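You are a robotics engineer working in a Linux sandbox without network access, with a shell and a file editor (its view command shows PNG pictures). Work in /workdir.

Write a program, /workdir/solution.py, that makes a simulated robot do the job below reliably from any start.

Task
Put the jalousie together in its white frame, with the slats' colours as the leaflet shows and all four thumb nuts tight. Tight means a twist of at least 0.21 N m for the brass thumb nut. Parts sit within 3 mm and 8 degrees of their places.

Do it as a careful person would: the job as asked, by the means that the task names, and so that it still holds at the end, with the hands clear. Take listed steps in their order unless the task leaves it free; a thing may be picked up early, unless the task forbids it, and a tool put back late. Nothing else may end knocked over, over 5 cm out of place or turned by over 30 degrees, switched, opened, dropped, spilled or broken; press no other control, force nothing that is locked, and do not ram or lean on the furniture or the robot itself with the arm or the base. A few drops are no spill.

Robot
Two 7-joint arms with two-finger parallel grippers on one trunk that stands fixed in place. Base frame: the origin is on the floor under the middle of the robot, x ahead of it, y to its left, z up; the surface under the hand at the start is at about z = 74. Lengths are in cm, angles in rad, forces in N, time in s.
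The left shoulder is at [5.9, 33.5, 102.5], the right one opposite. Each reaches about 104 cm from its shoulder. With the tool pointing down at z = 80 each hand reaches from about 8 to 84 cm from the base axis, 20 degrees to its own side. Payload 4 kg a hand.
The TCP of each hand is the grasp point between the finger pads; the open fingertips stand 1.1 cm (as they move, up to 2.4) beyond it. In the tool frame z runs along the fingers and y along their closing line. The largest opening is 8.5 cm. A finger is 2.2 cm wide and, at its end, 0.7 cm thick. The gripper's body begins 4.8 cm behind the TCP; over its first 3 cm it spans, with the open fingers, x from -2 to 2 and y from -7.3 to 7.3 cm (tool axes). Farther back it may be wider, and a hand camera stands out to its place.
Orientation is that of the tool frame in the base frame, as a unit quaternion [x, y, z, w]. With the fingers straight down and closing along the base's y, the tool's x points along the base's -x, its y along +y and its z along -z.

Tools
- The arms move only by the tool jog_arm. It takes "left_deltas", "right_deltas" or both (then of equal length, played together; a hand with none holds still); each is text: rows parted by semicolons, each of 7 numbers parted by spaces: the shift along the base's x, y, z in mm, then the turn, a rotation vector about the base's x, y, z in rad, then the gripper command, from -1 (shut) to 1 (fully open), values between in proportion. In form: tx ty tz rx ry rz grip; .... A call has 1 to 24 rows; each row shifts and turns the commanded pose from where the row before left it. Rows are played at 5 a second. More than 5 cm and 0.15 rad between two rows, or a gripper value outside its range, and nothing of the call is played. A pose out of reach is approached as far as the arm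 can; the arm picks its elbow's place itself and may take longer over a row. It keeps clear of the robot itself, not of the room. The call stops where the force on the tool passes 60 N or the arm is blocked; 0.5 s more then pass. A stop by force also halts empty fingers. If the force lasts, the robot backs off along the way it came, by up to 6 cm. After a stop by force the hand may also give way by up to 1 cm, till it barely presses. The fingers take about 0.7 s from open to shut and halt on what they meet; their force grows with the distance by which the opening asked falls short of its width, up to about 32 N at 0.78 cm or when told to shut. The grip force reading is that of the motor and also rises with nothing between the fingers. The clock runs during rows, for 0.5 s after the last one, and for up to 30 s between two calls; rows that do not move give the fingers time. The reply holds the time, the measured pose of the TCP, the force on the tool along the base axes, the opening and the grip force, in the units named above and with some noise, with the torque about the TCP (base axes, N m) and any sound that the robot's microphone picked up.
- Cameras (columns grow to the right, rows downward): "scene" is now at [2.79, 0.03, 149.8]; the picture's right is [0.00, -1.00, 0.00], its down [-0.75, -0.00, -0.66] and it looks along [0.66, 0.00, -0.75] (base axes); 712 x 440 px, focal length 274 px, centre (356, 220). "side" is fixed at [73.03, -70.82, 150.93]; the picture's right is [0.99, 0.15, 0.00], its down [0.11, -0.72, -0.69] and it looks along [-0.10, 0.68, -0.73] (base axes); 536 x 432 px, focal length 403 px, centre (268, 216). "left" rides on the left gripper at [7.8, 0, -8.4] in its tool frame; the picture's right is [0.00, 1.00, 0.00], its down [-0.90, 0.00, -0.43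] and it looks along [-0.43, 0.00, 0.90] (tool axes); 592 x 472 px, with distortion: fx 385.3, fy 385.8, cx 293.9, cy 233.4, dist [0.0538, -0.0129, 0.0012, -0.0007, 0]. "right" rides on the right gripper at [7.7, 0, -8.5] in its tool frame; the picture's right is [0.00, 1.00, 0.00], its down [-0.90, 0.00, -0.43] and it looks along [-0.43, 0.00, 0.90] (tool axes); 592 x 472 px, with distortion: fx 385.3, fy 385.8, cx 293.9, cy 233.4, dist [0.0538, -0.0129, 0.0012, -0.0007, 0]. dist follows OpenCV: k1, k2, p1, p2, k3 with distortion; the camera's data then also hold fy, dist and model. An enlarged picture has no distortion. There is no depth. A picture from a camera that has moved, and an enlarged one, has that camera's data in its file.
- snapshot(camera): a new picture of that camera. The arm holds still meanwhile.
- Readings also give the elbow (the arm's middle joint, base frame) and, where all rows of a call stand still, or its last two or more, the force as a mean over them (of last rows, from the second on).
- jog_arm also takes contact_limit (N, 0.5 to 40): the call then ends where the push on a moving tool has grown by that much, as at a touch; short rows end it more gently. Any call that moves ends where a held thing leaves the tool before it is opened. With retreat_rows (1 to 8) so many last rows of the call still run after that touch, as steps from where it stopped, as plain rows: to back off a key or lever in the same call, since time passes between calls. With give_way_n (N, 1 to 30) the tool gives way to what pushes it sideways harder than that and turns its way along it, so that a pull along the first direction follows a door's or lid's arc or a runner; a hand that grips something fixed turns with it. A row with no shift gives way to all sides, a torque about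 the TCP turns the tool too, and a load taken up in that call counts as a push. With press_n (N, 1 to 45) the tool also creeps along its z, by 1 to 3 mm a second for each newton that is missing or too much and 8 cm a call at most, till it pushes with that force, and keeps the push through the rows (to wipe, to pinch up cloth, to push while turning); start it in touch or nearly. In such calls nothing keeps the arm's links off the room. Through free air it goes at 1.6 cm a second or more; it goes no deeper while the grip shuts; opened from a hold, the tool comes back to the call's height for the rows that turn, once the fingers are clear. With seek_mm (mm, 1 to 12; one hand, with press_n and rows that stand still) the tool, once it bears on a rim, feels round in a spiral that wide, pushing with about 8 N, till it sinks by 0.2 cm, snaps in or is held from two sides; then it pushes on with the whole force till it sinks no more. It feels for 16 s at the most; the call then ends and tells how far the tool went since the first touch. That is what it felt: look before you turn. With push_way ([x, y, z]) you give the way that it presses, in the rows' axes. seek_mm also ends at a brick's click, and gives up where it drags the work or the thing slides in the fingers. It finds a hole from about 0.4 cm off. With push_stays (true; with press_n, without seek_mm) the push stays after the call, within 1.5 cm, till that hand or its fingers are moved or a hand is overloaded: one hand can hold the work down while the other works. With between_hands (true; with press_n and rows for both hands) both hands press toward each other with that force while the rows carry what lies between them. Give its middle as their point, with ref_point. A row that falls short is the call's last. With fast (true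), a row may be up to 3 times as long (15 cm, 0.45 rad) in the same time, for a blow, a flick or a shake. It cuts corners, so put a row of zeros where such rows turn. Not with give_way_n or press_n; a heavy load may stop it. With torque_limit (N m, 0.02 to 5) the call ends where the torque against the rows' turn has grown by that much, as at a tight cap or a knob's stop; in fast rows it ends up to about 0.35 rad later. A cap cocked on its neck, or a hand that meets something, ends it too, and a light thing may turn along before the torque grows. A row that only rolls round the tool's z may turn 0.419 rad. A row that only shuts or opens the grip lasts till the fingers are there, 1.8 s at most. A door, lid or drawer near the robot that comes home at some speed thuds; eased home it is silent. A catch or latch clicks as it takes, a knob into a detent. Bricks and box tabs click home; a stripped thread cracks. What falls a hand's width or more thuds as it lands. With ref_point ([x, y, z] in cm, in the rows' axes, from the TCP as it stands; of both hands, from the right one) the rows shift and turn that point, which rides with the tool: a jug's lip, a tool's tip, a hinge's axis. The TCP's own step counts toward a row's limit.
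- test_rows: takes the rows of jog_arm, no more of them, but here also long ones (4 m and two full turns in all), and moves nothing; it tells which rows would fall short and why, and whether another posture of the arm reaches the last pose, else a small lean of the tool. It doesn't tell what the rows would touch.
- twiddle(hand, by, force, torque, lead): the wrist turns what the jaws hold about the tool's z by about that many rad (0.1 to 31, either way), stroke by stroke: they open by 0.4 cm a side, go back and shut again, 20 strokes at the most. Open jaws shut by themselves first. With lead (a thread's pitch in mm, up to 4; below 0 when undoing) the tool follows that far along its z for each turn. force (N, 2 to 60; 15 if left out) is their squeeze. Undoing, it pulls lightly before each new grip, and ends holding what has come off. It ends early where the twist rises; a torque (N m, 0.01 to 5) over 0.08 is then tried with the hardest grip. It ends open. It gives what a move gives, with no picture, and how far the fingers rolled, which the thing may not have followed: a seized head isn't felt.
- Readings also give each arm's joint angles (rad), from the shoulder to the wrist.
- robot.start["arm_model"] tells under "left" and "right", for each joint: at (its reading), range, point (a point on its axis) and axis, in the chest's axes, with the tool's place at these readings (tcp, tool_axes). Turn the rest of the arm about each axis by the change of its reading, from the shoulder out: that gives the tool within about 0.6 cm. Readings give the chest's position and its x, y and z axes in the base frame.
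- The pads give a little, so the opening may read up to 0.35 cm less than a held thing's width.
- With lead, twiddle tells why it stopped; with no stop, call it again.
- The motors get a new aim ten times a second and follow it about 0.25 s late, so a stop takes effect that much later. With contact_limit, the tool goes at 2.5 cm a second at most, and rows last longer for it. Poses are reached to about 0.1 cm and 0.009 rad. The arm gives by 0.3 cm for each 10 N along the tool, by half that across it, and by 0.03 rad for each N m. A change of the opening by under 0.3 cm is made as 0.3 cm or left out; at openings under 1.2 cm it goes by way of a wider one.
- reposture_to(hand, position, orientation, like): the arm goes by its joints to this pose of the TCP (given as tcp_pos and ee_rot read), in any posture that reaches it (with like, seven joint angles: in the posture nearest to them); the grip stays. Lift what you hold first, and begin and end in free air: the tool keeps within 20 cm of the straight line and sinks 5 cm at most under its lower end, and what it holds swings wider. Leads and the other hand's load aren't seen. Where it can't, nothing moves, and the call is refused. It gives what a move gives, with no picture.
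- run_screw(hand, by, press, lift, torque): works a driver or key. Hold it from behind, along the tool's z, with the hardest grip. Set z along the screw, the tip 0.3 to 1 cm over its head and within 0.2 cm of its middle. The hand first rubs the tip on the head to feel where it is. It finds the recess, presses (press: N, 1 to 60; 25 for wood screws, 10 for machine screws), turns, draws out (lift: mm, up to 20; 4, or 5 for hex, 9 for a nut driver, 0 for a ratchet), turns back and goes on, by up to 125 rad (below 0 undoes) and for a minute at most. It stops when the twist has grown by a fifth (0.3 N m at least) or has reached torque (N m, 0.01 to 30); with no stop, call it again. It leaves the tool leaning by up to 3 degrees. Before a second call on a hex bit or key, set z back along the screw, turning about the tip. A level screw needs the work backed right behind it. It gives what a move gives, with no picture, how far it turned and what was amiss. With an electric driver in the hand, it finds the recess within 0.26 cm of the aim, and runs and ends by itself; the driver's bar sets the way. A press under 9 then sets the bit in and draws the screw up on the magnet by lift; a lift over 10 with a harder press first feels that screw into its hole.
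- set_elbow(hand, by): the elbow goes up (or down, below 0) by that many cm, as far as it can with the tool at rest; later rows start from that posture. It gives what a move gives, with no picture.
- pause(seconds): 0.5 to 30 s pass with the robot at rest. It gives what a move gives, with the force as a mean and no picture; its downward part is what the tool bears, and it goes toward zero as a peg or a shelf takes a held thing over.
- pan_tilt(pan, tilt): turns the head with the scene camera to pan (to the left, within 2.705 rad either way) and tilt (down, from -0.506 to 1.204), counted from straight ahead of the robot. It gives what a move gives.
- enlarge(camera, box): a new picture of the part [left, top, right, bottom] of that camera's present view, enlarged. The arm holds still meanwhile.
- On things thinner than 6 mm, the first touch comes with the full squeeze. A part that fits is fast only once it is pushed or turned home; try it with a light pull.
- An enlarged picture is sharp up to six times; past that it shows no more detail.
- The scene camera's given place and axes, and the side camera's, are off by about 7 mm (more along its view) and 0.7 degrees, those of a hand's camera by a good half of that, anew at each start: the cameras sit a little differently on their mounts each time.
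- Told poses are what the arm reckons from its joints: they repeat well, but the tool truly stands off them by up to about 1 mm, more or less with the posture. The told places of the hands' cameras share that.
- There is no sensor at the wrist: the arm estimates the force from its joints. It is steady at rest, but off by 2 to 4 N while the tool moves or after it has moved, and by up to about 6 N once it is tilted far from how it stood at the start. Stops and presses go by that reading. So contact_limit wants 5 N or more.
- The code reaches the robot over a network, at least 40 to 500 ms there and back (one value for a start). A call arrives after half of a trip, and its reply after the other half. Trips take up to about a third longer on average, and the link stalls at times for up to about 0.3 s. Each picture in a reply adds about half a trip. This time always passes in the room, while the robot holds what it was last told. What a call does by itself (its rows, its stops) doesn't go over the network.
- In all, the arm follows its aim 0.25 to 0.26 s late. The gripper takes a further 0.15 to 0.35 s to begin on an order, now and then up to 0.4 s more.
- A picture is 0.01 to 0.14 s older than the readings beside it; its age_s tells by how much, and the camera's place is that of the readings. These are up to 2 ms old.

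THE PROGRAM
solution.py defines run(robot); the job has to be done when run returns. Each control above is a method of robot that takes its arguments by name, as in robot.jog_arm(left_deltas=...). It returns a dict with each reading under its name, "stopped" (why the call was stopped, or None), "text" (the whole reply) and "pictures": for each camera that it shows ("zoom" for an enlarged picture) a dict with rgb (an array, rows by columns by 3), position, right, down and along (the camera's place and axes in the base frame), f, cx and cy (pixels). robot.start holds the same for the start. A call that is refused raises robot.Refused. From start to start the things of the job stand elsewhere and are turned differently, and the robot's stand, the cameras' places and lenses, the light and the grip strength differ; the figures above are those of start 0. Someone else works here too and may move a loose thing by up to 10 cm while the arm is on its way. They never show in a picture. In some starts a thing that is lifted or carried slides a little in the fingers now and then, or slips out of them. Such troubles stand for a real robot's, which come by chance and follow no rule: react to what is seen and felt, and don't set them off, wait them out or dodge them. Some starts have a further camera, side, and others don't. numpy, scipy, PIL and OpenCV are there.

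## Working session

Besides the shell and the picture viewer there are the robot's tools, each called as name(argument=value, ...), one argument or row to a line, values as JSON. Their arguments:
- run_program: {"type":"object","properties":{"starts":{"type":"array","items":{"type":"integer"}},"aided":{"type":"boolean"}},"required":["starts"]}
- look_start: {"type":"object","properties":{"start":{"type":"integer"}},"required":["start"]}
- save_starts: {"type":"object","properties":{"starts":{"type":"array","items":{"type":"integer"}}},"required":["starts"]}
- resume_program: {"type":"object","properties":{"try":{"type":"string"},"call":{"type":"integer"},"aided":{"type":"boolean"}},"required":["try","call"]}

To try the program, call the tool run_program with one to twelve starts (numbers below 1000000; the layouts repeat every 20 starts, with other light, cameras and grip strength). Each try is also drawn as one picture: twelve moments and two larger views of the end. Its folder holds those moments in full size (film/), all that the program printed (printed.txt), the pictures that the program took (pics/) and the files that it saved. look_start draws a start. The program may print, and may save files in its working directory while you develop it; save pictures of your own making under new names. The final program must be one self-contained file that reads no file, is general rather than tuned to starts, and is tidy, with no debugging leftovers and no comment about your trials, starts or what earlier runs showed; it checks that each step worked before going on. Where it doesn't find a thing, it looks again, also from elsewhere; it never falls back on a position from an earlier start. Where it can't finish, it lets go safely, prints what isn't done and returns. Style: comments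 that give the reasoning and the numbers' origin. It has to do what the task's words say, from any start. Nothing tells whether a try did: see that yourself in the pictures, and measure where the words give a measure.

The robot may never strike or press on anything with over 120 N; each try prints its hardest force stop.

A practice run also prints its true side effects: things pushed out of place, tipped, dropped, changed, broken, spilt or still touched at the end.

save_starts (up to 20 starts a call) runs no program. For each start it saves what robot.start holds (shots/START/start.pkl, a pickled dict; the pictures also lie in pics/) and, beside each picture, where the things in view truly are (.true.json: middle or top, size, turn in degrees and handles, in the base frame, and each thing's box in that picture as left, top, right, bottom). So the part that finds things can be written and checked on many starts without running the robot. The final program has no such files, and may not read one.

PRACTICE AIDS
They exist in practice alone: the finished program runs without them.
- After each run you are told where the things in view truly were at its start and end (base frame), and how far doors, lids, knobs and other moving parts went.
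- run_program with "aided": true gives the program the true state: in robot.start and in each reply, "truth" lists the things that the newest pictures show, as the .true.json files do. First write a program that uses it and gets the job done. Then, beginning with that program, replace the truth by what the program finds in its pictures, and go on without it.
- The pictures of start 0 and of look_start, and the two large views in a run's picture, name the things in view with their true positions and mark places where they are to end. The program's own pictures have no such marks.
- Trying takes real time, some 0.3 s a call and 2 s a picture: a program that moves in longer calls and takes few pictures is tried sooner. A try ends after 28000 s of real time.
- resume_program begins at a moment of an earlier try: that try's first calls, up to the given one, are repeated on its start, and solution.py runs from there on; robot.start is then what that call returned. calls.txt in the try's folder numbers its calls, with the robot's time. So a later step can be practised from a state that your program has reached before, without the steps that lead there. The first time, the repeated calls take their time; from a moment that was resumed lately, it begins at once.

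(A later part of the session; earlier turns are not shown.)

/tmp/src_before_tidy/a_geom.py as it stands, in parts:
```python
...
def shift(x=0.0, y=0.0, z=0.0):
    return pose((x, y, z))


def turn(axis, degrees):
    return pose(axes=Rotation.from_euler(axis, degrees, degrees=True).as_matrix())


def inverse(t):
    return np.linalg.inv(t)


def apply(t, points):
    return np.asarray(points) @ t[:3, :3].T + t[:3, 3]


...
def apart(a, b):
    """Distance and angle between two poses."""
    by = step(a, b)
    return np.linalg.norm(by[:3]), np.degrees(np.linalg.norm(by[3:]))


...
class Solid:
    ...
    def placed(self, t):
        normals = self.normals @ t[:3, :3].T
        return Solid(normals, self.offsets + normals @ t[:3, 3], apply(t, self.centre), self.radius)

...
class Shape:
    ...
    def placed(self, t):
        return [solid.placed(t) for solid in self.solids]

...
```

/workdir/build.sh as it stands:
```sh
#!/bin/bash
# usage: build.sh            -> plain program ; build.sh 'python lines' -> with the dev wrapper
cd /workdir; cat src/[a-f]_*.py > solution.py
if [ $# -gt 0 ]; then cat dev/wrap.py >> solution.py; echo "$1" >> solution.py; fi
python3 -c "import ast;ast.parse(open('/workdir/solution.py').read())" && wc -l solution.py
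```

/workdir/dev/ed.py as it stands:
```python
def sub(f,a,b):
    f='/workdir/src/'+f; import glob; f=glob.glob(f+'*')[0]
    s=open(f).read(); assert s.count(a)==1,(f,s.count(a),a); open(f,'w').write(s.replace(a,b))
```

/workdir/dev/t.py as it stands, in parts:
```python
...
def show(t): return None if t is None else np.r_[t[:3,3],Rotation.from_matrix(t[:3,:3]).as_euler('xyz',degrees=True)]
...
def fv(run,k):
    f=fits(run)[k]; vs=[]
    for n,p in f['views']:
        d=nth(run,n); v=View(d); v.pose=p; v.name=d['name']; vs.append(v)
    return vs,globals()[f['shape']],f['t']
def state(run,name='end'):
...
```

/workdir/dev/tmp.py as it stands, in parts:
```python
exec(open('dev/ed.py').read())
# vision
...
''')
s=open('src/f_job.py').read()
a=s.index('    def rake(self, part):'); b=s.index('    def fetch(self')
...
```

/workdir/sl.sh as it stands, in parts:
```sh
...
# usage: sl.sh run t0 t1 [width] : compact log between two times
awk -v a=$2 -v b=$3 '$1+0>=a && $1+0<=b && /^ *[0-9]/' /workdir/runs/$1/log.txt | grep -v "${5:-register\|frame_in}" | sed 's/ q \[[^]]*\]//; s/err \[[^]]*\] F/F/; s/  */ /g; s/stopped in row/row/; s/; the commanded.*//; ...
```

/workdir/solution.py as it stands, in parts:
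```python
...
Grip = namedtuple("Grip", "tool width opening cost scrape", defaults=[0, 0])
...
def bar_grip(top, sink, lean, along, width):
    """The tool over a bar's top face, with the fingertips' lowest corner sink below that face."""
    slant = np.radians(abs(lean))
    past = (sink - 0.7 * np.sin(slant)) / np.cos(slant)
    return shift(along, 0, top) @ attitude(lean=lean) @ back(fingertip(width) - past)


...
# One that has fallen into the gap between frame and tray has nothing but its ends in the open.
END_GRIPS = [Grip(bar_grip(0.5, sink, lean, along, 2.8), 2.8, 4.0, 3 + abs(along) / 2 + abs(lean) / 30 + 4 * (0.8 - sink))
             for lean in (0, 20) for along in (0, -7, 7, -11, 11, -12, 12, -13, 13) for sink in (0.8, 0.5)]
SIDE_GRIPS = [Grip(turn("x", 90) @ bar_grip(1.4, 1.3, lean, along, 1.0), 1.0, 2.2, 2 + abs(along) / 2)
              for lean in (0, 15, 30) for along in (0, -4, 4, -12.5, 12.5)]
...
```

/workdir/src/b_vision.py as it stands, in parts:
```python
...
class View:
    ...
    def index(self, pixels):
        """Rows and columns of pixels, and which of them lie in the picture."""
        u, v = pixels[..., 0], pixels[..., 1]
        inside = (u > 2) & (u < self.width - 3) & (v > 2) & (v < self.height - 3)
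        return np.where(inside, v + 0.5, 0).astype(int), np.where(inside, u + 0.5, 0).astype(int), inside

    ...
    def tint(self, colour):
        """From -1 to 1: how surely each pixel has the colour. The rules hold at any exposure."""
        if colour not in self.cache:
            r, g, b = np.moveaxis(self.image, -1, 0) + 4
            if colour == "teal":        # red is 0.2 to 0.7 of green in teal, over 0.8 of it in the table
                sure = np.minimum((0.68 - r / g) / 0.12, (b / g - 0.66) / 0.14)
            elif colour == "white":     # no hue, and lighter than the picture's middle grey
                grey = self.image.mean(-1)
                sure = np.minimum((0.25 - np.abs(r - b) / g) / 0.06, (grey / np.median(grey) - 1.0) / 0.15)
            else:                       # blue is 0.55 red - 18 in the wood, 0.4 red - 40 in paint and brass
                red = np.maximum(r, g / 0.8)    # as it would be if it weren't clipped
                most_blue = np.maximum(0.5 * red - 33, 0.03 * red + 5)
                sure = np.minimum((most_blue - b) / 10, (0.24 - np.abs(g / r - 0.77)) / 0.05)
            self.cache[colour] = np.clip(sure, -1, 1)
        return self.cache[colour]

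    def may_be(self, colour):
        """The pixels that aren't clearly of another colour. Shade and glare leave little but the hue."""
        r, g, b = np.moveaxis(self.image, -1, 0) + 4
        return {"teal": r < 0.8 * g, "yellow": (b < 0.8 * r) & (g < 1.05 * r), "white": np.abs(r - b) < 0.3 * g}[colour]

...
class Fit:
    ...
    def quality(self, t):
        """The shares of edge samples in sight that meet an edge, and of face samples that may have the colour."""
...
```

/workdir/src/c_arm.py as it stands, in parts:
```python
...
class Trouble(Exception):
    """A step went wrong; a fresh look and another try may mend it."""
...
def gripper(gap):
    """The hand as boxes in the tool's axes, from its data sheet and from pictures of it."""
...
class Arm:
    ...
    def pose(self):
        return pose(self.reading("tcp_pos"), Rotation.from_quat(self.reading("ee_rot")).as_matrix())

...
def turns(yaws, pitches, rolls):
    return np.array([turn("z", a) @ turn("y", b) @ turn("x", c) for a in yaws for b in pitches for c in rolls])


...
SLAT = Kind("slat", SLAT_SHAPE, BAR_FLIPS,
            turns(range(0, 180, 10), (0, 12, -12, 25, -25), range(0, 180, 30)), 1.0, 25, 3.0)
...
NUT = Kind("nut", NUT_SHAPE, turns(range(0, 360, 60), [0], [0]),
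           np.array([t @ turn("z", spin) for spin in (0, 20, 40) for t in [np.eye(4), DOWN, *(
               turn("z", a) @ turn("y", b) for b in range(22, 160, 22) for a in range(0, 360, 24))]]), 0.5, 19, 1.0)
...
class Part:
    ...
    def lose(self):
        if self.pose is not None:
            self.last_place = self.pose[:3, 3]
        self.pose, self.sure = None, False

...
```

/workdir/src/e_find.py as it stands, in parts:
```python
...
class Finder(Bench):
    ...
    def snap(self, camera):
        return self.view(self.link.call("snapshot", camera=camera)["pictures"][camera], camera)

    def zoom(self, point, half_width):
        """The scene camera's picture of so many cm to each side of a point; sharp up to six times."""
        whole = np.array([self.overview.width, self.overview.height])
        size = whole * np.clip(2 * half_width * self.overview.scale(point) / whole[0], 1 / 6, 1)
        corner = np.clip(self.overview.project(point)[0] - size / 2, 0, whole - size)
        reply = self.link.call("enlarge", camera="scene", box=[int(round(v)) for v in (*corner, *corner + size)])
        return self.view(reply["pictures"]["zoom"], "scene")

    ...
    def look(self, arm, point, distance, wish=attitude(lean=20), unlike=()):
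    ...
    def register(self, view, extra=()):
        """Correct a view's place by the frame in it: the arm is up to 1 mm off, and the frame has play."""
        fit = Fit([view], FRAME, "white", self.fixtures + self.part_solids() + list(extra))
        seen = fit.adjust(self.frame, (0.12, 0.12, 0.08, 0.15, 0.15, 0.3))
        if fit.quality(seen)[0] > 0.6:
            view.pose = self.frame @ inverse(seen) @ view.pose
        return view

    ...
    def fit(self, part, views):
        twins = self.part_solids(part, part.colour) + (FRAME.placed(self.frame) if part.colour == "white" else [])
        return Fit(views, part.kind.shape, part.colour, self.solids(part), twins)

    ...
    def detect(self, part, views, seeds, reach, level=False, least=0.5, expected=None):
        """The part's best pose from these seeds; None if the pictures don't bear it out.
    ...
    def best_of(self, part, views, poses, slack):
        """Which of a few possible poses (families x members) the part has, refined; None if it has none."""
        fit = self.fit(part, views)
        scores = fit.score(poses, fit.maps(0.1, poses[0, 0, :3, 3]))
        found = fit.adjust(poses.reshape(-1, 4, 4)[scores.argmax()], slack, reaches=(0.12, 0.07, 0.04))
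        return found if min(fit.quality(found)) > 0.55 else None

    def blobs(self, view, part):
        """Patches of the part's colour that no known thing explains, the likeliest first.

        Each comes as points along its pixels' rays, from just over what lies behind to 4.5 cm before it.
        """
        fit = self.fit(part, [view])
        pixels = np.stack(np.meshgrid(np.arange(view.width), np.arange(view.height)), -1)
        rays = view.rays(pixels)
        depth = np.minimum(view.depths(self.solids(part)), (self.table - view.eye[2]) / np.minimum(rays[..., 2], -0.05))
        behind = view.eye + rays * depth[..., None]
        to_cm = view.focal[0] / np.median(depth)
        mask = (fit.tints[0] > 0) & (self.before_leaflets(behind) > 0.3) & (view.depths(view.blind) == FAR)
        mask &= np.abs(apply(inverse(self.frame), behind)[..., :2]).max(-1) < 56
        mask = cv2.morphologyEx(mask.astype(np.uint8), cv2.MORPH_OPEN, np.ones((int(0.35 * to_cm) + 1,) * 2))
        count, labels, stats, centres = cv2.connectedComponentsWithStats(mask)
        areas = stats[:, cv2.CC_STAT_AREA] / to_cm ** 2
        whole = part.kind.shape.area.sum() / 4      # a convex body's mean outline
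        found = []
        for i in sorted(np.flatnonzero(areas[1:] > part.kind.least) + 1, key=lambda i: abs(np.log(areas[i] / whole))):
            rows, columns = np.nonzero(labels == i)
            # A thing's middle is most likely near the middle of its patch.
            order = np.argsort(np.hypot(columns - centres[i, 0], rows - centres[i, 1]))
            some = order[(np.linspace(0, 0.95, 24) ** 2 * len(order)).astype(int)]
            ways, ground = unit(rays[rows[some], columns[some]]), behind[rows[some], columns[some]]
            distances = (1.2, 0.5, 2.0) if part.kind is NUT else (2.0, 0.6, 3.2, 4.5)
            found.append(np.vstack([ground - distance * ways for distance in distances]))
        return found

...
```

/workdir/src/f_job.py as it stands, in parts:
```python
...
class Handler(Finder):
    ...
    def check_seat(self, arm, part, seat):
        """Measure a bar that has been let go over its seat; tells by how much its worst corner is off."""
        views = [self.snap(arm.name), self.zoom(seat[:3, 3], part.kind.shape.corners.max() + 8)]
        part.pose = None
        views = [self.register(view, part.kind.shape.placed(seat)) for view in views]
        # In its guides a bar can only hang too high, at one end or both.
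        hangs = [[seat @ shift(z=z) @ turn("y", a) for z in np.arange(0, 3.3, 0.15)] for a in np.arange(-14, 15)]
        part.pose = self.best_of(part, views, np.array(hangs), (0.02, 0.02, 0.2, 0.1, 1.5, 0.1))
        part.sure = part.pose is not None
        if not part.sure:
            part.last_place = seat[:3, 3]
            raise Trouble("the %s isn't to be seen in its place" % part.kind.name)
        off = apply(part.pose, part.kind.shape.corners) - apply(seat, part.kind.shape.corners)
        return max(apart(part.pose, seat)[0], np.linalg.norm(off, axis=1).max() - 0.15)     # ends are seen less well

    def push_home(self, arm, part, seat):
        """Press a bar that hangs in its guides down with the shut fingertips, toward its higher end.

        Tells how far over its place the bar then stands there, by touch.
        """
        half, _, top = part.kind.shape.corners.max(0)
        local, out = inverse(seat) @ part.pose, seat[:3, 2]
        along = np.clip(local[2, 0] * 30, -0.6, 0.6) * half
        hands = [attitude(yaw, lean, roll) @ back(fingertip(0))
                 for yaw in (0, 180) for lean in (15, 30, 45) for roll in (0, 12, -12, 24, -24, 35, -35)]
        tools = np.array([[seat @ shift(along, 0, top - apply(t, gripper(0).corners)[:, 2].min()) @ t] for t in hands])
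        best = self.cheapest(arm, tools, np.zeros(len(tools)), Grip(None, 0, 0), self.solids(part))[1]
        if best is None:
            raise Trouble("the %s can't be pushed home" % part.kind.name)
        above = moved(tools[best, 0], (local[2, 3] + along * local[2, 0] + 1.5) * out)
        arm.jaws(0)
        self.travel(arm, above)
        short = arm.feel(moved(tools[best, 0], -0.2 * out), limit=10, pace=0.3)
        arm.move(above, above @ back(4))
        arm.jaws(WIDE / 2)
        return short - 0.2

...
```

```bash
cd /workdir && export OMP_NUM_THREADS=1 OPENBLAS_NUM_THREADS=1 && cp -r src /tmp/src_0430 && cat > /tmp/e.py <<'E'
exec(open('dev/ed.py').read())
sub('b_','''                sure = np.minimum((most_blue - b) / 10, (0.24 - np.abs(g / r - 0.77)) / 0.05)
''','''                sure = np.minimum((most_blue - b) / 10, (0.24 - np.abs(g / r - 0.77)) / 0.05)
            if colour != "white":       # glare turns the paint as pale as wood, so a bright pixel denies nothing
                sure = np.maximum(sure, self.may_be(colour) * np.clip((np.maximum(r, g) - 170) / 60, 0, 1) - 1)
''')
sub('e_','''        mask &= np.abs(apply(inverse(self.frame), behind)[..., :2]).max(-1) < 56
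''','''        # The tray ends 37 cm right of the frame's middle. Only nuts get much farther, toward another kit's wood.
        local = apply(inverse(self.frame), behind)
        mask &= (np.abs(local[..., :2]).max(-1) < 56) & ((local[..., 1] > -43) | (part.kind is NUT))
''')
s=open('src/f_job.py').read()
a=s.index('        views = [self.snap(arm.name), self.zoom(seat[:3, 3], part.kind.shape.corners.max() + 8)]')
b=s.index('    def push_home')
s=s[:a]+'''        corners, half = part.kind.shape.corners, part.kind.shape.corners.max()
        part.pose, part.sure = seat, False
        # In its guides a bar can only hang too high, at one end or both.
        hangs = [[seat @ shift(z=z) @ turn("y", a) for z in np.arange(0, 3.3, 0.15)] for a in np.arange(-14, 15)]
        for along in (0, 0.7, -0.7):        # white on white shows few edges: if need be, look at its ends
            close = self.look(arm, apply(seat, (along * half, 0, 0)), 22) if along else self.snap(arm.name)
            views = [self.register(view) for view in (close, self.zoom(seat[:3, 3], half + 8))]
            found = self.best_of(part, views, np.array(hangs), (0.02, 0.02, 0.2, 0.1, 1.5, 0.1))
            if found is not None:
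                part.pose, part.sure = found, True
                off = np.linalg.norm(apply(found, corners) - apply(seat, corners), axis=1)
                return max(apart(found, seat)[0], off.max() - 0.15)     # its ends are seen less well
        raise Trouble("the %s isn't to be seen in its place" % part.kind.name)

'''+s[b:]
open('src/f_job.py','w').write(s)
E
python /tmp/e.py && cat > dev/q20.py <<'E'
exec(open('/workdir/dev/t.py').read())
R='029_start213'; j=state(R,'s03')
for k in (117,131,155):
    vs,sh,t=fv(R,k); arm=j.left if 'left' in vs[0].name else j.right
    for v in vs: v.blind=gripper(8.5).placed(v.told@inverse(arm.camera))
    b=min([s for s in j.slats if s.colour=='yellow' and not s.fitted],key=lambda s:99 if s.pose is None else abs(s.pose[1,3]-16.5)); 
    if k==117: b.lose(); B=b
    c=np.array([66,2,76.]); near=c+np.array(list(itertools.product((0,-1,1),repeat=3))); t0=time.time()
    r=j.detect(B,vs,np.array([pose(x) for x in near])@SLAT.turns[:,None],1.0,least=.62); print(show(r),r is not None and j.fit(B,vs).quality(r),time.time()-t0)
E
python dev/q20.py; (python dev/q10.py 027_start210 027_start211 027_start216 027_start219 028_start210 028_start211 029_start213 029_start214 2>&1 | tail -14)
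```

```text
[ 65.1    1.31  76.67  87.14 -21.64  10.41] (np.float64(0.9791666666666666), np.float64(1.0)) 4.561094760894775
[ 65.11   1.33  76.65  87.18 -21.61  10.4 ] (np.float64(0.96875), np.float64(1.0000000000000002)) 4.447648048400879
[ 65.1    1.34  76.66  87.28 -21.66  10.39] (np.float64(0.9739583333333334), np.float64(1.0000000000000002)) 4.934350967407227
start211 batten 108 [58.  -3.6 74.5] 180 [-180.     -0.03 -180.      0.03    0.95    0.98]
start213 slat 92 [65.4 11.2 75.4] 51 [ 0.64 -0.18  0.63 -0.18  0.69  1.  ]
start213 slat 168 [ 64.1 -15.   76.3] 35 [53.29 -1.09 51.79 -0.85  0.65  1.  ]
start213 slat 198 [ 64.2 -22.4  74.9] 71 [8.63 0.19 8.49 0.19 0.81 1.  ]
start213 slat 275 [ 64.2 -22.4  74.9] 71 [17.61  1.46 14.93  1.48  0.82  1.  ]
start213 slat 370 [65.  22.9 76.3] 90 [-1.61 -0.2  -1.69 -0.2   0.99  1.  ]
start213 batten 739 [71.5 -5.5 80.4] 3 [ 4.67 -0.06  4.79 -0.06  0.7   0.99]
start214 slat 69 [ 59.5 -26.6  76. ] 0 [ 2.   -0.08  2.02 -0.08  0.95  1.  ]
start214 slat 122 [60.2 11.4 76.8] 0 [ 0.   -0.03 46.67  1.03  0.57  0.99]
start214 slat 149 [ 59.4 -27.2  74.9] 71 [-3.01 -0.1  -2.97 -0.1   0.95  1.  ]
start214 slat 216 [ 59.4 -27.2  74.9] 71 [-2.8  -0.13 -3.15 -0.14  0.96  0.99]
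start214 batten 365 [44.1 -9.8 74.5] 180 [-180.     -0.02 -180.     -0.08    0.95    0.96]
start214 batten 396 [ 44.1 -10.5  74.5] 180 [-180.     -0.03 -180.     -0.08    0.89    0.97]
52 [59.85  0.28 60.16  0.29  0.9   0.98] 5.674894850987655
```

```bash
cd /workdir && tail -1 runs/029_start213/solution.py; grep -h INJECT runs/029*/log.txt
```

```text
ONLY=[0,1,2,3,4,5,6,9,10]; PLACES={1:(0,-16.2,35,0),2:(1,16.3,-25,0),3:(1.8,7,20,8),4:(0,-16.5,-15,0),5:(1,16,25,0),6:(1.5,28,40,0),9:(-0.5,-16.8,30,0),10:(-11,0,0,90)}
 116.3   INJECT placed [ -1.21 -16.28   0.05][35.1  0.1 -2. ]
 193.0   INJECT placed [ 1.42 16.71 -0.08][-25.1   0.    0.9]
 311.9   INJECT placed [1.88 7.24 2.93][19.9  0.   5. ]
 494.4   INJECT placed [  0.2  -16.21   0.93][-15.2   0.    1.3]
 611.3   INJECT placed [ 0.51 15.32  1.21][25. -0.  2.]
 922.5   INJECT placed [ 1.31 28.02  0.55][39.8  0.2  3.3]
1068.4   INJECT placed [  0.38 -17.12   0.95][30.3 -0.1 -4.1]
 129.9   INJECT placed [  0.28 -16.81  -0.05][35.1  0.  -1.5]
 215.9   INJECT placed [ 0.26 16.29 -0.03][-25.    0.    1.7]
 417.9   INJECT placed [ -0.11 -16.55   0.87][-15.1  -0.   -1.3]
 903.8   INJECT placed [ -0.78 -17.34  -0.27][30.  -0.2  5.5]
1014.7   INJECT placed [-11.15   0.23   1.78][ 0.1 -0.2 87.8]
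```

```bash
cd /workdir && ./build.sh 'ONLY=list(range(11)); PLACES={1:(0,-16.2,35,0),3:(1.8,7,20,8),4:(0,-16.5,-15,0)}' && python dev/names.py && awk 'length>120{print FILENAME": "FNR}' src/*.py
```

```text
2103 solution.py
unused local __init__ one
unused local __init__ other
unused local __init__ sharp
unused local edge_maps power
unused local edge_maps disc
unused local edge_maps blur
unused local in_jaws slack
unused local in_jaws slides
unused local in_jaws swing
unused local raised inward
unused local pick tips
unused local routes line
unused local misses frame
unused local read_leaflet count
unused local laid_flat middle
unused local blobs count
unused local blobs ways
unused local blobs ground
unused local fingertips_at hands
unused local fingertips_at own
unused local fingertips_at costs
unused local fingertips_at point
unused local fingertips_at t
unused local rake behind
unused local check_seat a
unused local push_home top
unused local fit_nut spin
unused local strokes yaw
unused local stages sides
self attrs undefined {'CELL', 'MAP_FROM', 'HOME'}
unused os
src/c_arm.py: 260
```

run_program(
  starts=[213,214],
  aided=true,
)

```text
start 213: the program ran to its end; ended at 1279 s after 773 calls; force stops 0; side effects: none; picture: runs/030_start213/film.png
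truly, at the start (base frame, cm): jalousie slat middle [65.5, 32.6, 76.8], turned -90.0 degrees; jalousie slat middle [65.5, 21.8, 76.8], turned -90.0 degrees; jalousie slat middle [65.5, 29.9, 76.8], turned -90.0 degrees; jalousie slat middle [65.5, 19.1, 76.8], turned -90.0 degrees; jalousie slat middle [65.5, 27.2, 76.8], turned -90.0 degrees; jalousie slat middle [65.5, 16.4, 76.8], turned -90.0 degrees; jalousie slat middle [65.5, 24.5, 76.8], turned -90.0 degrees; jalousie slat middle [65.5, 13.7, 76.8], turned -90.0 degrees; cover batten middle [62.2, -27.0, 76.3], turned 0.0 degrees; cover batten middle [62.2, -32.8, 76.3], turned 0.0 degrees; brass thumb nut middle [70.0, -47.7, 74.9], turned 164.0 degrees; brass thumb nut middle [48.1, -41.9, 74.9], turned 115.0 degrees; brass thumb nut middle [50.5, -20.1, 74.9], turned 45.0 degrees; brass thumb nut middle [74.2, -41.4, 74.9], turned -29.0 degrees; jalousie frame middle [64.0, -5.5, 77.3], turned -90.0 degrees
truly, at the end (base frame, cm): jalousie slat middle [64.2, -1.4, 76.3], turned 90.0 degrees; jalousie slat middle [64.1, -4.1, 76.3], turned 90.0 degrees; jalousie slat middle [64.1, -6.8, 76.3], turned 90.0 degrees; jalousie slat middle [64.1, -9.5, 76.3], turned 90.0 degrees; jalousie slat middle [64.1, 4.0, 76.3], turned -90.0 degrees; jalousie slat middle [64.2, -14.9, 76.3], turned -90.0 degrees; jalousie slat middle [64.2, -12.2, 76.3], turned 90.0 degrees; jalousie slat middle [64.1, 1.3, 76.3], turned 90.0 degrees; cover batten middle [71.6, -5.4, 78.8], turned 90.0 degrees; cover batten middle [56.8, -5.3, 78.8], turned 90.0 degrees; brass thumb nut middle [70.0, -47.7, 74.9], turned 164.0 degrees; brass thumb nut middle [48.1, -41.9, 74.9], turned 115.0 degrees; brass thumb nut middle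 [49.1, -18.9, 75.2], turned 11.0 degrees; brass thumb nut middle [74.2, -41.4, 74.9], turned -29.0 degrees; trigger stick middle [53.0, -67.3, 80.7], turned -90.0 degrees; lever rest middle [53.0, -62.2, 78.3], turned -90.0 degrees
slat 1: the slat lies where no grip fits
slat 4: the slat lies where no grip fits
slat 7: the slat lies where no grip fits
slat 7: a slat slipped out of the right hand
slat 8: the slat lies where no grip fits
slat 8: the jaws missed the slat
done t 1278.5 pics 150

start 214: the program ran to its end; ended at 1170 s after 651 calls; force stops 0; side effects: none; picture: runs/030_start214/film.png
truly, at the start (base frame, cm): jalousie slat middle [60.5, 27.6, 76.8], turned -90.0 degrees; jalousie slat middle [60.5, 16.8, 76.8], turned -90.0 degrees; jalousie slat middle [60.5, 24.9, 76.8], turned -90.0 degrees; jalousie slat middle [60.5, 14.1, 76.8], turned -90.0 degrees; jalousie slat middle [60.5, 22.2, 76.8], turned -90.0 degrees; jalousie slat middle [60.5, 11.4, 76.8], turned -90.0 degrees; jalousie slat middle [60.5, 19.5, 76.8], turned -90.0 degrees; jalousie slat middle [60.5, 8.7, 76.8], turned -90.0 degrees; cover batten middle [57.2, -32.0, 76.3], turned 0.0 degrees; cover batten middle [57.2, -37.8, 76.3], turned 0.0 degrees; brass thumb nut middle [56.5, -50.0, 74.9], turned -133.0 degrees; brass thumb nut middle [48.0, -49.7, 75.2], turned -37.0 degrees; brass thumb nut middle [44.0, -27.5, 74.9], turned -93.0 degrees; brass thumb nut middle [51.4, -42.6, 75.7], turned 89.0 degrees; jalousie frame middle [59.0, -10.5, 77.3], turned -90.0 degrees; peg cap middle [48.0, -57.7, 75.8], turned -90.0 degrees
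truly, at the end (base frame, cm): jalousie slat middle [59.1, -6.4, 76.3], turned -90.0 degrees; jalousie slat middle [59.1, -3.7, 76.3], turned -90.0 degrees; jalousie slat middle [59.2, -11.8, 76.3], turned 90.0 degrees; jalousie slat middle [59.1, -9.1, 76.3], turned -90.0 degrees; jalousie slat middle [59.0, -1.0, 76.3], turned 90.0 degrees; jalousie slat middle [59.1, -14.5, 76.3], turned 90.0 degrees; jalousie slat middle [59.1, -17.2, 76.3], turned -90.0 degrees; jalousie slat middle [59.1, -19.9, 76.3], turned -90.0 degrees; cover batten middle [66.6, -10.4, 78.8], turned 90.0 degrees; cover batten middle [51.8, -10.4, 78.8], turned 90.0 degrees; brass thumb nut middle [56.5, -50.0, 74.9], turned -133.0 degrees; brass thumb nut middle [48.0, -49.7, 75.2], turned -37.0 degrees; brass thumb nut middle [41.4, -27.6, 74.9], turned -89.0 degrees; brass thumb nut middle [51.4, -42.6, 75.7], turned 89.0 degrees; trigger stick middle [48.0, -72.3, 80.7], turned -90.0 degrees; lever rest middle [48.0, -67.2, 78.3], turned -90.0 degrees
slat 4: the slat lies where no grip fits
slat 4: a slat slipped out of the left hand
slat 4: a slat slipped out of the left hand
slat 4: a slat slipped out of the left hand
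slat 6: a slat slipped out of the left hand
slat 6: the slat lies where no grip fits
slat 8: a slat slipped out of the left hand
done t 1169.8 pics 143
```

```bash
cd /workdir && awk '/STEP 4/{f=1} /STEP 5/{f=0} f' runs/030_start214/log.txt | grep -v "register\|frame" | sed 's/ q \[[^]]*\]//; s/err \[[^]]*\] F/F/; s/  */ /g; s/stopped in row/row/; s/\[ /[/g' | cut -c1-175 | head -70
```

```text
 391.0 STEP 4 slat 4 call 187
 391.0 plan slat [60.4 22.3 76.7] 0.1s left cost 2.3 w 0.6 grip [-0.32 0. 3.18][-0. -15. 0.] skew 0 goal [59.52 -26.51 79.11][-15. -0. 0.8]
 402.6 detect slat [60.42 22.27 76.73][0. 0. -0.] (109, [51], [0.98, 1.0]) 0.5s TRUE [60.5, 22.2, 76.8] yaw -90.0 tilt 0 err [-0.08 0.07 -0.07]
 410.5 feel left short -0.11 F [1.3 0.3 0.5] 
 411.9 held left gap 0.6 20.7 TRUE [60.5, 22.2, 76.8] yaw -90.0 tilt 1 err [-0.08 0.05 -0.07]
 413.8 feel left short -0.07 F [1.3 0.2 0.6] TRUE [60.5, 22.2, 79.1] yaw -90.0 tilt 1 err [-0.08 0.07 -0.05]
 421.7 INJECT placed [0.5 -16.16 0.95][-15.2 -0.1 0.1]
 432.9 blobs slat 54 [[58.0, -26.0, 76.0]]
 440.4 detect slat [59.63 -27.39 75.16][100.3 1.7 -0.2] (125, [55, 56], [0.79, 1.0]) 10.6s TRUE [59.5, -27.3, 74.9] yaw -90.0 tilt 71 err [0.13 -0.09 0.26]
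 440.4 plan slat [59.6 -27.4 75.2] 0.0s None
 440.4 plan slat [59.6 -27.4 75.2] 0.1s None
 440.4 plan slat [59.6 -27.4 75.2] 0.5s None
 440.4 plan slat [59.6 -27.4 75.2] 0.2s None
 440.4 plan slat [59.6 -27.4 75.2] 0.5s None
 440.4 plan slat [59.6 -27.4 75.2] 0.2s None
 440.4 plan slat [59.6 -27.4 75.2] 0.5s None
 440.4 plan slat [59.6 -27.4 75.2] 0.2s None
 440.4 plan slat [59.6 -27.4 75.2] 0.8s None
 440.4 TROUBLE the slat lies where no grip fits
 459.6 plan slat [60.4 25. 76.7] 0.0s None
 459.6 plan slat [60.4 25. 76.7] 0.1s left cost 1.5 w 0.6 grip [0. 0. 3.08][-0. 0. 0.] skew 0 goal [46.29 17.52 75.93][0. 0. -89.6]
 464.6 detect slat [60.33 24.95 76.72][0.1 -0.2 0. ] (127, [59], [0.93, 1.0]) 0.5s TRUE [60.5, 24.9, 76.8] yaw -90.0 tilt 0 err [-0.17 0.05 -0.08]
 472.4 feel left short -0.05 F [1.3 -1.2 -1.6] 
 473.8 held left gap 0.6 20.7 TRUE [60.5, 24.9, 76.8] yaw -90.0 tilt 1 err [-0.17 0.05 -0.08]
 475.5 STOP row 6 (left hand): the held thing left the tool; the commanded pose is now the measured one
 475.5 TROUBLE a slat slipped out of the left hand
 482.2 plan slat [60.4 27.7 76.8] 0.0s None
 482.2 plan slat [60.4 27.7 76.8] 0.1s left cost 1.5 w 0.6 grip [0. 0. 3.08][-0. 0. 0.] skew 0 goal [46.29 17.52 75.93][0. 0. -89.6]
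 487.0 detect slat [60.33 27.64 76.81][0.2 0.2 -0. ] (129, [62], [0.93, 1.0]) 0.6s TRUE [60.5, 27.6, 76.8] yaw -90.0 tilt 0 err [-0.17 0.04 0.01]
 494.9 feel left short -0.06 F [2.3 -0.2 0. ] 
 496.4 held left gap 0.6 21.0 TRUE [60.5, 27.6, 76.8] yaw -90.0 tilt 1 err [-0.17 -0. 0.01]
 498.2 STOP row 6 (left hand): the held thing left the tool; the commanded pose is now the measured one
 498.2 TROUBLE a slat slipped out of the left hand
 504.7 blobs slat 65 [[61.0, 25.0, 77.0], [60.0, 28.0, 77.0]]
 512.5 detect slat [60.32 24.99 76.65][-0. 0. -0.3] (151, [66, 67], [0.91, 1.0]) 10.5s TRUE [60.4, 25.0, 76.8] yaw -90.0 tilt 0 err [-0.08 -0.01 -0.15]
 512.5 plan slat [60.3 25. 76.6] 0.0s None
 512.5 plan slat [60.3 25. 76.6] 0.1s left cost 1.5 w 0.6 grip [0. 0. 3.08][-0. 0. 0.] skew 0 goal [46.29 17.52 75.93][0. 0. -89.6]
 527.9 detect slat [60.23 24.98 76.64][-0.1 -0.2 -0.3] (152, [68], [0.96, 1.0]) 0.5s TRUE [60.4, 25.0, 76.8] yaw -90.0 tilt 0 err [-0.17 -0.02 -0.16]
 535.6 feel left short 0.01 F [0.5 0.9 -1.4] 
 537.1 held left gap 0.6 20.9 TRUE [60.4, 25.0, 76.8] yaw -90.0 tilt 0 err [-0.17 -0.02 -0.16]
 539.1 feel left short -0.03 F [1.8 -0.3 -2.5] TRUE [60.5, 24.9, 79.0] yaw -90.0 tilt 0 err [-0.18 0.05 -0.15]
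 544.3 STOP row 19 (left hand): the held thing left the tool; the commanded pose is now the measured one
 544.3 TROUBLE a slat slipped out of the left hand
 552.0 blobs slat 71 [[46.0, 18.0, 76.0], [59.0, 28.0, 77.0]]
 559.8 detect slat [46.2 17.64 75.93][0. -0. 91.8] (174, [72, 73], [0.82, 0.97]) 12.3s TRUE [46.3, 17.7, 76.0] yaw -178.0 tilt 0 err [-0.1 -0.06 -0.07]
 559.8 plan slat [46.2 17.6 75.9] 0.0s right cost 1.3 w 0.6 grip [-0.1 0. 3.13][-0. -5. 0.] skew 0 goal [58.99 -13.38 78.62][35. -0. 0.4]
 583.3 detect slat [46.15 17.7 75.92][-0. -0.1 91.9] (175, [74], [0.97, 1.0]) 0.5s TRUE [46.3, 17.7, 76.0] yaw -178.0 tilt 0 err [-0.15 0. -0.08]
 591.0 feel right short 0.08 F [0.8 -0.3 0.6] 
 592.4 held right gap 0.6 21.1 TRUE [46.1, 17.7, 76.0] yaw -178.0 tilt 0 err [0.08 0. -0.08]
 594.0 feel right short 0.03 F [1.9 -2.4 -2.2] TRUE [46.1, 17.8, 77.2] yaw -178.0 tilt 1 err [0.01 0.05 -0.12]
 601.2 gauge [-0.17 0.06 0.1 0.01 -0.04 0.04] (178, [75, 76], [0.74, 1.0]) TRUE [58.8, -15.8, 81.9] yaw 91.0 tilt 35 err [-0.18 0.12 -0.05]
 608.5 feel right short 0.00 F [-0.3 -0.4 -1.1] TRUE [59.0, -14.3, 79.8] yaw 91.0 tilt 36 err [-0.14 0.1 0.02]
 610.1 feel right short 0.12 F [-1. -0.3 -1.5] TRUE [59.2, -14.3, 79.8] yaw 91.0 tilt 36 err [-0.06 0.08 -0.02]
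 612.6 feel right short 0.05 F [-3.3 -0.7 -1.3] TRUE [59.2, -13.5, 78.6] yaw 90.0 tilt 35 err [-0.13 0.11 0.01]
 616.7 best_of slat [58.98 -11.73 76.15][35.1 0.1 0.4] (181, [77, 78], [0.86, 1.0]) 0.4s TRUE [59.1, -11.8, 76.3] yaw 90.0 tilt 35 err [-0.12 0.07 -0.15]
 616.7 seat off 0.10
```

```bash
cd /workdir && sed -n 1,99p src/a_geom.py && sed -n 1,194p src/c_arm.py
```

```text
"""Assemble the jalousie: eight slats in the leaflet's colours, two battens, four tight nuts.

Every part is found by fitting its drawn edges to pictures. The white frame is the gauge: it
calibrates the cameras, and a held part is measured against it just before it goes in.
Lengths are in cm, angles in degrees unless named otherwise, poses are 4 x 4 matrices.
"""
import functools
import itertools
from collections import namedtuple

import cv2
import numpy as np
from scipy import ndimage
from scipy.optimize import least_squares
from scipy.spatial.transform import Rotation

# ------------------------------------------------------------------------------------ poses

UP = np.array([0.0, 0.0, 1.0])
SIGNS = (1, -1)


def pose(place=(0, 0, 0), axes=np.eye(3)):
    result = np.eye(4)
    result[:3, :3], result[:3, 3] = axes, place
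    return result


def shift(x=0.0, y=0.0, z=0.0):
    return pose((x, y, z))


def turn(axis, degrees):
    return pose(axes=Rotation.from_euler(axis, degrees, degrees=True).as_matrix())


def inverse(t):
    return np.linalg.inv(t)


def apply(t, points):
    return np.asarray(points) @ t[:3, :3].T + t[:3, 3]


def moved(t, by):
    """The pose t, shifted along the base's axes."""
    return pose(by) @ t


def twist(steps):
    """Poses from rows of (shift, rotation vector in rad)."""
    steps = np.asarray(steps, float)
    flat = steps.reshape(-1, 6)
    result = np.tile(np.eye(4), (len(flat), 1, 1))
    result[:, :3, :3], result[:, :3, 3] = Rotation.from_rotvec(flat[:, 3:]).as_matrix(), flat[:, :3]
    return result.reshape(steps.shape[:-1] + (4, 4))


def step(a, b):
    """Shift and rotation vector (rad) from pose a to pose b, along the base's axes."""
    return np.r_[b[:3, 3] - a[:3, 3], Rotation.from_matrix(b[:3, :3] @ a[:3, :3].T).as_rotvec()]


def stepped(t, by):
    return pose(t[:3, 3] + by[:3], Rotation.from_rotvec(by[3:]).as_matrix() @ t[:3, :3])


def apart(a, b):
    """Distance and angle between two poses."""
    by = step(a, b)
    return np.linalg.norm(by[:3]), np.degrees(np.linalg.norm(by[3:]))


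def unit(v):
    return v / np.maximum(np.linalg.norm(v, axis=-1, keepdims=True), 1e-9)


def angle(a, b):
    return np.degrees(np.arccos(np.clip(unit(a) @ unit(b), -1, 1)))


def upright(t):
    """The pose with its z straight up, and its x on the same bearing."""
    return pose(t[:3, 3]) @ turn("z", np.degrees(np.arctan2(t[1, 0], t[0, 0])))


def tilt_of(t):
    return inverse(upright(t)) @ t


def spread(low, high, gap):
    """Middles of the equal pieces, none longer than gap, between low and high."""
    count = max(1, int(np.ceil(abs(high - low) / gap)))
    return low + (np.arange(count) + 0.5) / count * (high - low)


# ----------------------------------------------------------------------------------- shapes

def box(x, y, z):


# ------------------------------------------------------------------------------------- arms

class Trouble(Exception):
    """A step went wrong; a fresh look and another try may mend it."""


class Missing(Trouble):
    """A part wasn't found anywhere on the table."""


DOWN = turn("x", 180)       # the tool pointing down, with its camera on the far side
WIDE = 8.5                  # the largest opening
HOVER = 7.0                 # this far back along the tool, the hand camera has a grip point mid-picture


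def attitude(yaw=0, lean=0, roll=0):
    """A tool orientation; lean brings the wrist toward the robot, roll takes it to the right."""
    return turn("z", yaw) @ turn("x", roll) @ turn("y", -lean) @ DOWN


def back(distance):
    return shift(z=-distance)


def fingertip(gap):
    """How far the tips stand beyond the TCP: 2.4 nearly shut, 1.1 wide open, on the linkage's arc."""
    return 2.38 - 1.28 * (max(gap - 1.5, 0) / 7) ** 2


@functools.lru_cache(None)
def gripper(gap):
    """The hand as boxes in the tool's axes, from its data sheet and from pictures of it."""
    tip, inner = fingertip(gap), gap / 2
    # A finger in steps from its chamfered end: half width, thickness, from and to behind the tip.
    finger = ((0.7, 0.7, 0, 0.4), (1.1, 0.75, 0.4, 2.0), (1.1, 1.4, 2.0, 3.8),
              (1.4, 2.4, 3.8, 4.6), (1.9, 3.4, 4.6, 6.0))
    prisms = [box((-half, half), (s * inner, s * (inner + thick)), (tip - start, tip - end))
              for half, thick, start, end in finger for s in SIGNS]
    knuckle = max(6.4, inner + 3.1)
    prisms += [box((-2, 2), (-max(5, inner + 3.1), max(5, inner + 3.1)), (tip - 6, tip - 7.2)),
               box((-2, 2), (-knuckle, knuckle), (tip - 7.2, -7.8)),
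               box((-4, 4), (-6.4, 6.4), (-7.8, -10)), box((-4.6, 4.6), (-4.6, 4.6), (-10, -20)),
               box((5.8, 9.8), (-2, 2), (-6.4, -11.5)),         # the camera
               box((-6.2, -3), (-1.7, 1.7), (-7.3, -11.5)),     # the block opposite
               box((4, 8), (-4.6, 4.6), (-14, -19))]            # the wrist's white housing
    return Shape(prisms, gap=1.0, drawn=False)


def between(a, b, shares):
    """Tool poses from a to b. Tilt and yaw blend apart, so the wrist never goes the long way round."""
    ends = []
    for t in (a, b):
        tilt = unit(np.cross(-UP, t[:3, 2])) * np.radians(angle(-UP, t[:3, 2]))
        ahead = Rotation.from_rotvec(-tilt).apply(t[:3, 0])
        ends.append(np.r_[t[:3, 3], tilt, np.arctan2(ahead[1], ahead[0])])
    blend = ends[0] + np.asarray(shares)[:, None] * (ends[1] - ends[0])
    return twist(blend[:, :6]) @ twist(blend[:, 6:] * (0, 0, 0, 0, 0, 1)) @ DOWN


def trace(corners, pace):
    """One pose for each row of a way through the corners. A still row at each keeps it from being cut."""
    poses = []
    for a, b in zip(corners, corners[1:]):
        rough = between(a, b, np.linspace(0, 1, 5))
        swept = sum(apart(*pair)[1] for pair in zip(rough, rough[1:]))
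        count = int(np.ceil(max(apart(a, b)[0] / pace, swept / min(7.5, 4 * pace))))    # a row may turn 8.6 deg
        if apart(a, b)[0] + swept > 1e-3:
            poses += [*between(a, b, np.arange(1, count + 1) / count), b]
    return poses or [corners[-1]]


class Arm:
    """One arm: its reach, its commanded pose (aim), and the part it holds (at grasp, from the tool)."""

    HOME = [0, 0.5, 0, 1.8, 0, 0.8, 0]      # joint angles with the elbow up and the wrist untwisted

    def __init__(self, link, name):
        self.link, self.name, self.side = link, name, 1 if name == "left" else -1
        model = link.robot.start["arm_model"][name]
        joints = np.array(model["point"] + [model["tcp"]]) + link.robot.start["chest position"]
        self.shoulder = joints[1]
        self.upper, self.fore, self.hand = np.linalg.norm(np.diff(joints[[1, 3, 5, 7]], axis=0), axis=1)
        self.home = pose((32, 58 * self.side, 100)) @ DOWN      # beside the work, out of the head's sight
        self.camera = inverse(self.pose) @ View(link.robot.start["pictures"][name]).told
        self.aim, self.asked = self.pose, WIDE
        self.held = self.grasp = self.width = None

    def reading(self, what):
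        return np.array(self.link.last[self.name + "_" + what])

    @property
    def pose(self):
        return pose(self.reading("tcp_pos"), Rotation.from_quat(self.reading("ee_rot")).as_matrix())

    @property
    def gap(self):
        return float(self.reading("finger_gap"))

    def solids(self):
        return gripper(round(self.gap, 1)).placed(self.pose)

    def strain(self, poses):
        """How awkward tool poses are with the elbow up: 0 at ease, 4 at a joint's limit, inf beyond reach."""
        way = poses[..., :3, 2]
        to = poses[..., :3, 3] - self.hand * way - self.shoulder
        reach = np.linalg.norm(to, axis=-1, keepdims=True)
        hinge = unit(np.cross((0, 0.15 * self.side, 1), to))
        along = np.clip((self.upper ** 2 - self.fore ** 2 + reach ** 2) / (2 * reach), -self.upper, self.upper)
        forearm = to - along * unit(to) - np.sqrt(self.upper ** 2 - along ** 2) * np.cross(unit(to), hinge)
        wrist = np.cross(forearm, way)
        bend, swing, roll = (np.degrees(np.arccos(np.clip((unit(a) * unit(b)).sum(-1), -1, 1))) for a, b in (
            (forearm, way), (hinge, wrist), (wrist, -poses[..., :3, 1])))
        reach, full = reach[..., 0], self.upper + self.fore
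        # Each term is 1 where its joint is as near its end, or the wrist as near straight, as works well.
        terms = ((reach - full + 9) / 7.5, (36 - reach) / 10, (35 - bend) / 22, (bend - 85) / 25,
                 (swing - 30) / 90, (roll - 30) / 120, (way[..., 2] + 0.7) / 0.35)
        return np.where(reach < full - 0.9, 4 * sum(np.maximum(term, 0) ** 2 for term in terms), np.inf)

    def raised(self, t, level):
        """The pose t at no less than this height; a stretched arm has to draw in as it rises."""
        t = moved(t, max(0, level - t[2, 3]) * UP)
        inward = unit((self.shoulder - t[:3, 3]) * (1, 1, 0))
        ways = np.array([moved(t, distance * inward) for distance in np.arange(0, 6, 0.5)])
        return ways[np.isfinite(self.strain(ways)).argmax()]

    def rows(self, poses, gaps=()):
        """The rows from the present aim through the poses, as the robot takes them."""
        steps = [step(a, b) for a, b in zip([self.aim, *poses], poses)]
        return {self.name + "_deltas": ";".join(
            " ".join("%.5f" % v for v in (*by[:3] * 10, *by[3:], 2 * gap / WIDE - 1))
            for by, gap in zip(steps, gaps or itertools.repeat(self.asked)))}

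    def play(self, poses, gaps=(), give=0.45, **options):
        """Go through the poses, one to a row; tells whether the last was reached without a stop.

        gaps: the jaws' opening in each row; give: how far a load may keep the tool from its aim.
        """
        for first in range(0, len(poses), 24):
            batch, openings = poses[first:first + 24], gaps[first:first + 24]
            reply = self.link.call("jog_arm", **self.rows(batch, openings), **options)
            self.asked = openings[-1] if openings else self.asked
            # A row out of reach isn't reported as a stop, but like one it resets the commanded pose.
            distance, degrees = apart(self.pose, batch[-1])
            arrived = not reply["stopped"] and distance < give and degrees < 6 * give
            self.aim = batch[-1] if arrived else self.pose
            if self.held and self.gap < 0.4 * self.width:
                part = self.let_go()
                part.lose()
                raise Trouble("a %s slipped out of the %s hand" % (part.kind.name, self.name))
            if not arrived:
                return False
        return True

    def move(self, *corners, pace=4.0):
        if not self.play(trace([self.aim, *corners], pace)):
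            raise Trouble("the %s arm stopped short (%s)" % (self.name, self.link.last["stopped"]))

    def toward(self, target):
        """The aim that brings the measured pose to target: the joints stick by up to a millimetre."""
        return stepped(self.aim, step(self.pose, target))

    def settle(self, target):
        for _ in range(3):
            distance, degrees = apart(self.pose, target)
            if distance < 0.035 and degrees < 0.13:
                break
            self.move(self.toward(target), pace=2.0)

    def feel(self, target, limit=7, pace=0.2):
        """Creep to target, stopping at a touch; tells how far short of it the tool is, along its way.

        The force reading wanders by 4 N, hence the limit. At 1 cm/s a stop comes 2.5 mm late: 8 N more.
        """
        way = unit(target[:3, 3] - self.pose[:3, 3])
        self.play(trace([self.aim, self.toward(target)], pace), contact_limit=limit)
        return way @ (target[:3, 3] - self.pose[:3, 3])

    def jaws(self, gap):
        self.play([self.aim], [gap], give=1.0)

    def let_go(self):
        """Book the held part as lying where the hand has it."""
        part, self.held = self.held, None
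        part.pose = self.pose @ self.grasp
        return part

    def can_follow(self, poses):
        """The robot's own verdict on a way: it knows the present posture and the other arm."""
        some = [poses[i] for i in sorted(set(np.linspace(0, len(poses) - 1, 24).round().astype(int)))]
        return self.name + " hand would fall short" not in self.link.robot.test_rows(**self.rows(some))

    def swing_to(self, target):
```

```bash
cd /workdir && cat > /tmp/e.py <<'E'
exec(open('dev/ed.py').read())
sub('c_','''END_GRIPS = [Grip(bar_grip(0.5, sink, lean, along, 2.8), 2.8, 4.0, 3 + abs(along) / 2 + abs(lean) / 30 + 4 * (0.8 - sink))
''','''END_GRIPS = [Grip(bar_grip(0.5, sink, lean, along, 2.8), 2.8, 4.0,
                  3 + abs(along) / 2 + abs(lean) / 30 + 4 * (0.8 - sink))
''')
E
python /tmp/e.py && ./build.sh && awk 'length>120{print FILENAME": "FNR}' solution.py; python dev/names.py | grep -v "unused local"; grep -n -i -E "open\(|pickle|truth|trial|start [0-9]|earlier run" solution.py; (python -m pyflakes solution.py 2>&1 | head -5); md5sum solution.py; cp solution.py /tmp/final_v1.py
```

```text
1974 solution.py
self attrs undefined {'MAP_FROM', 'HOME', 'CELL'}
python3.13: No module named pyflakes
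04d1d747858fd2a31bb2c4723ef0eb22  solution.py
```

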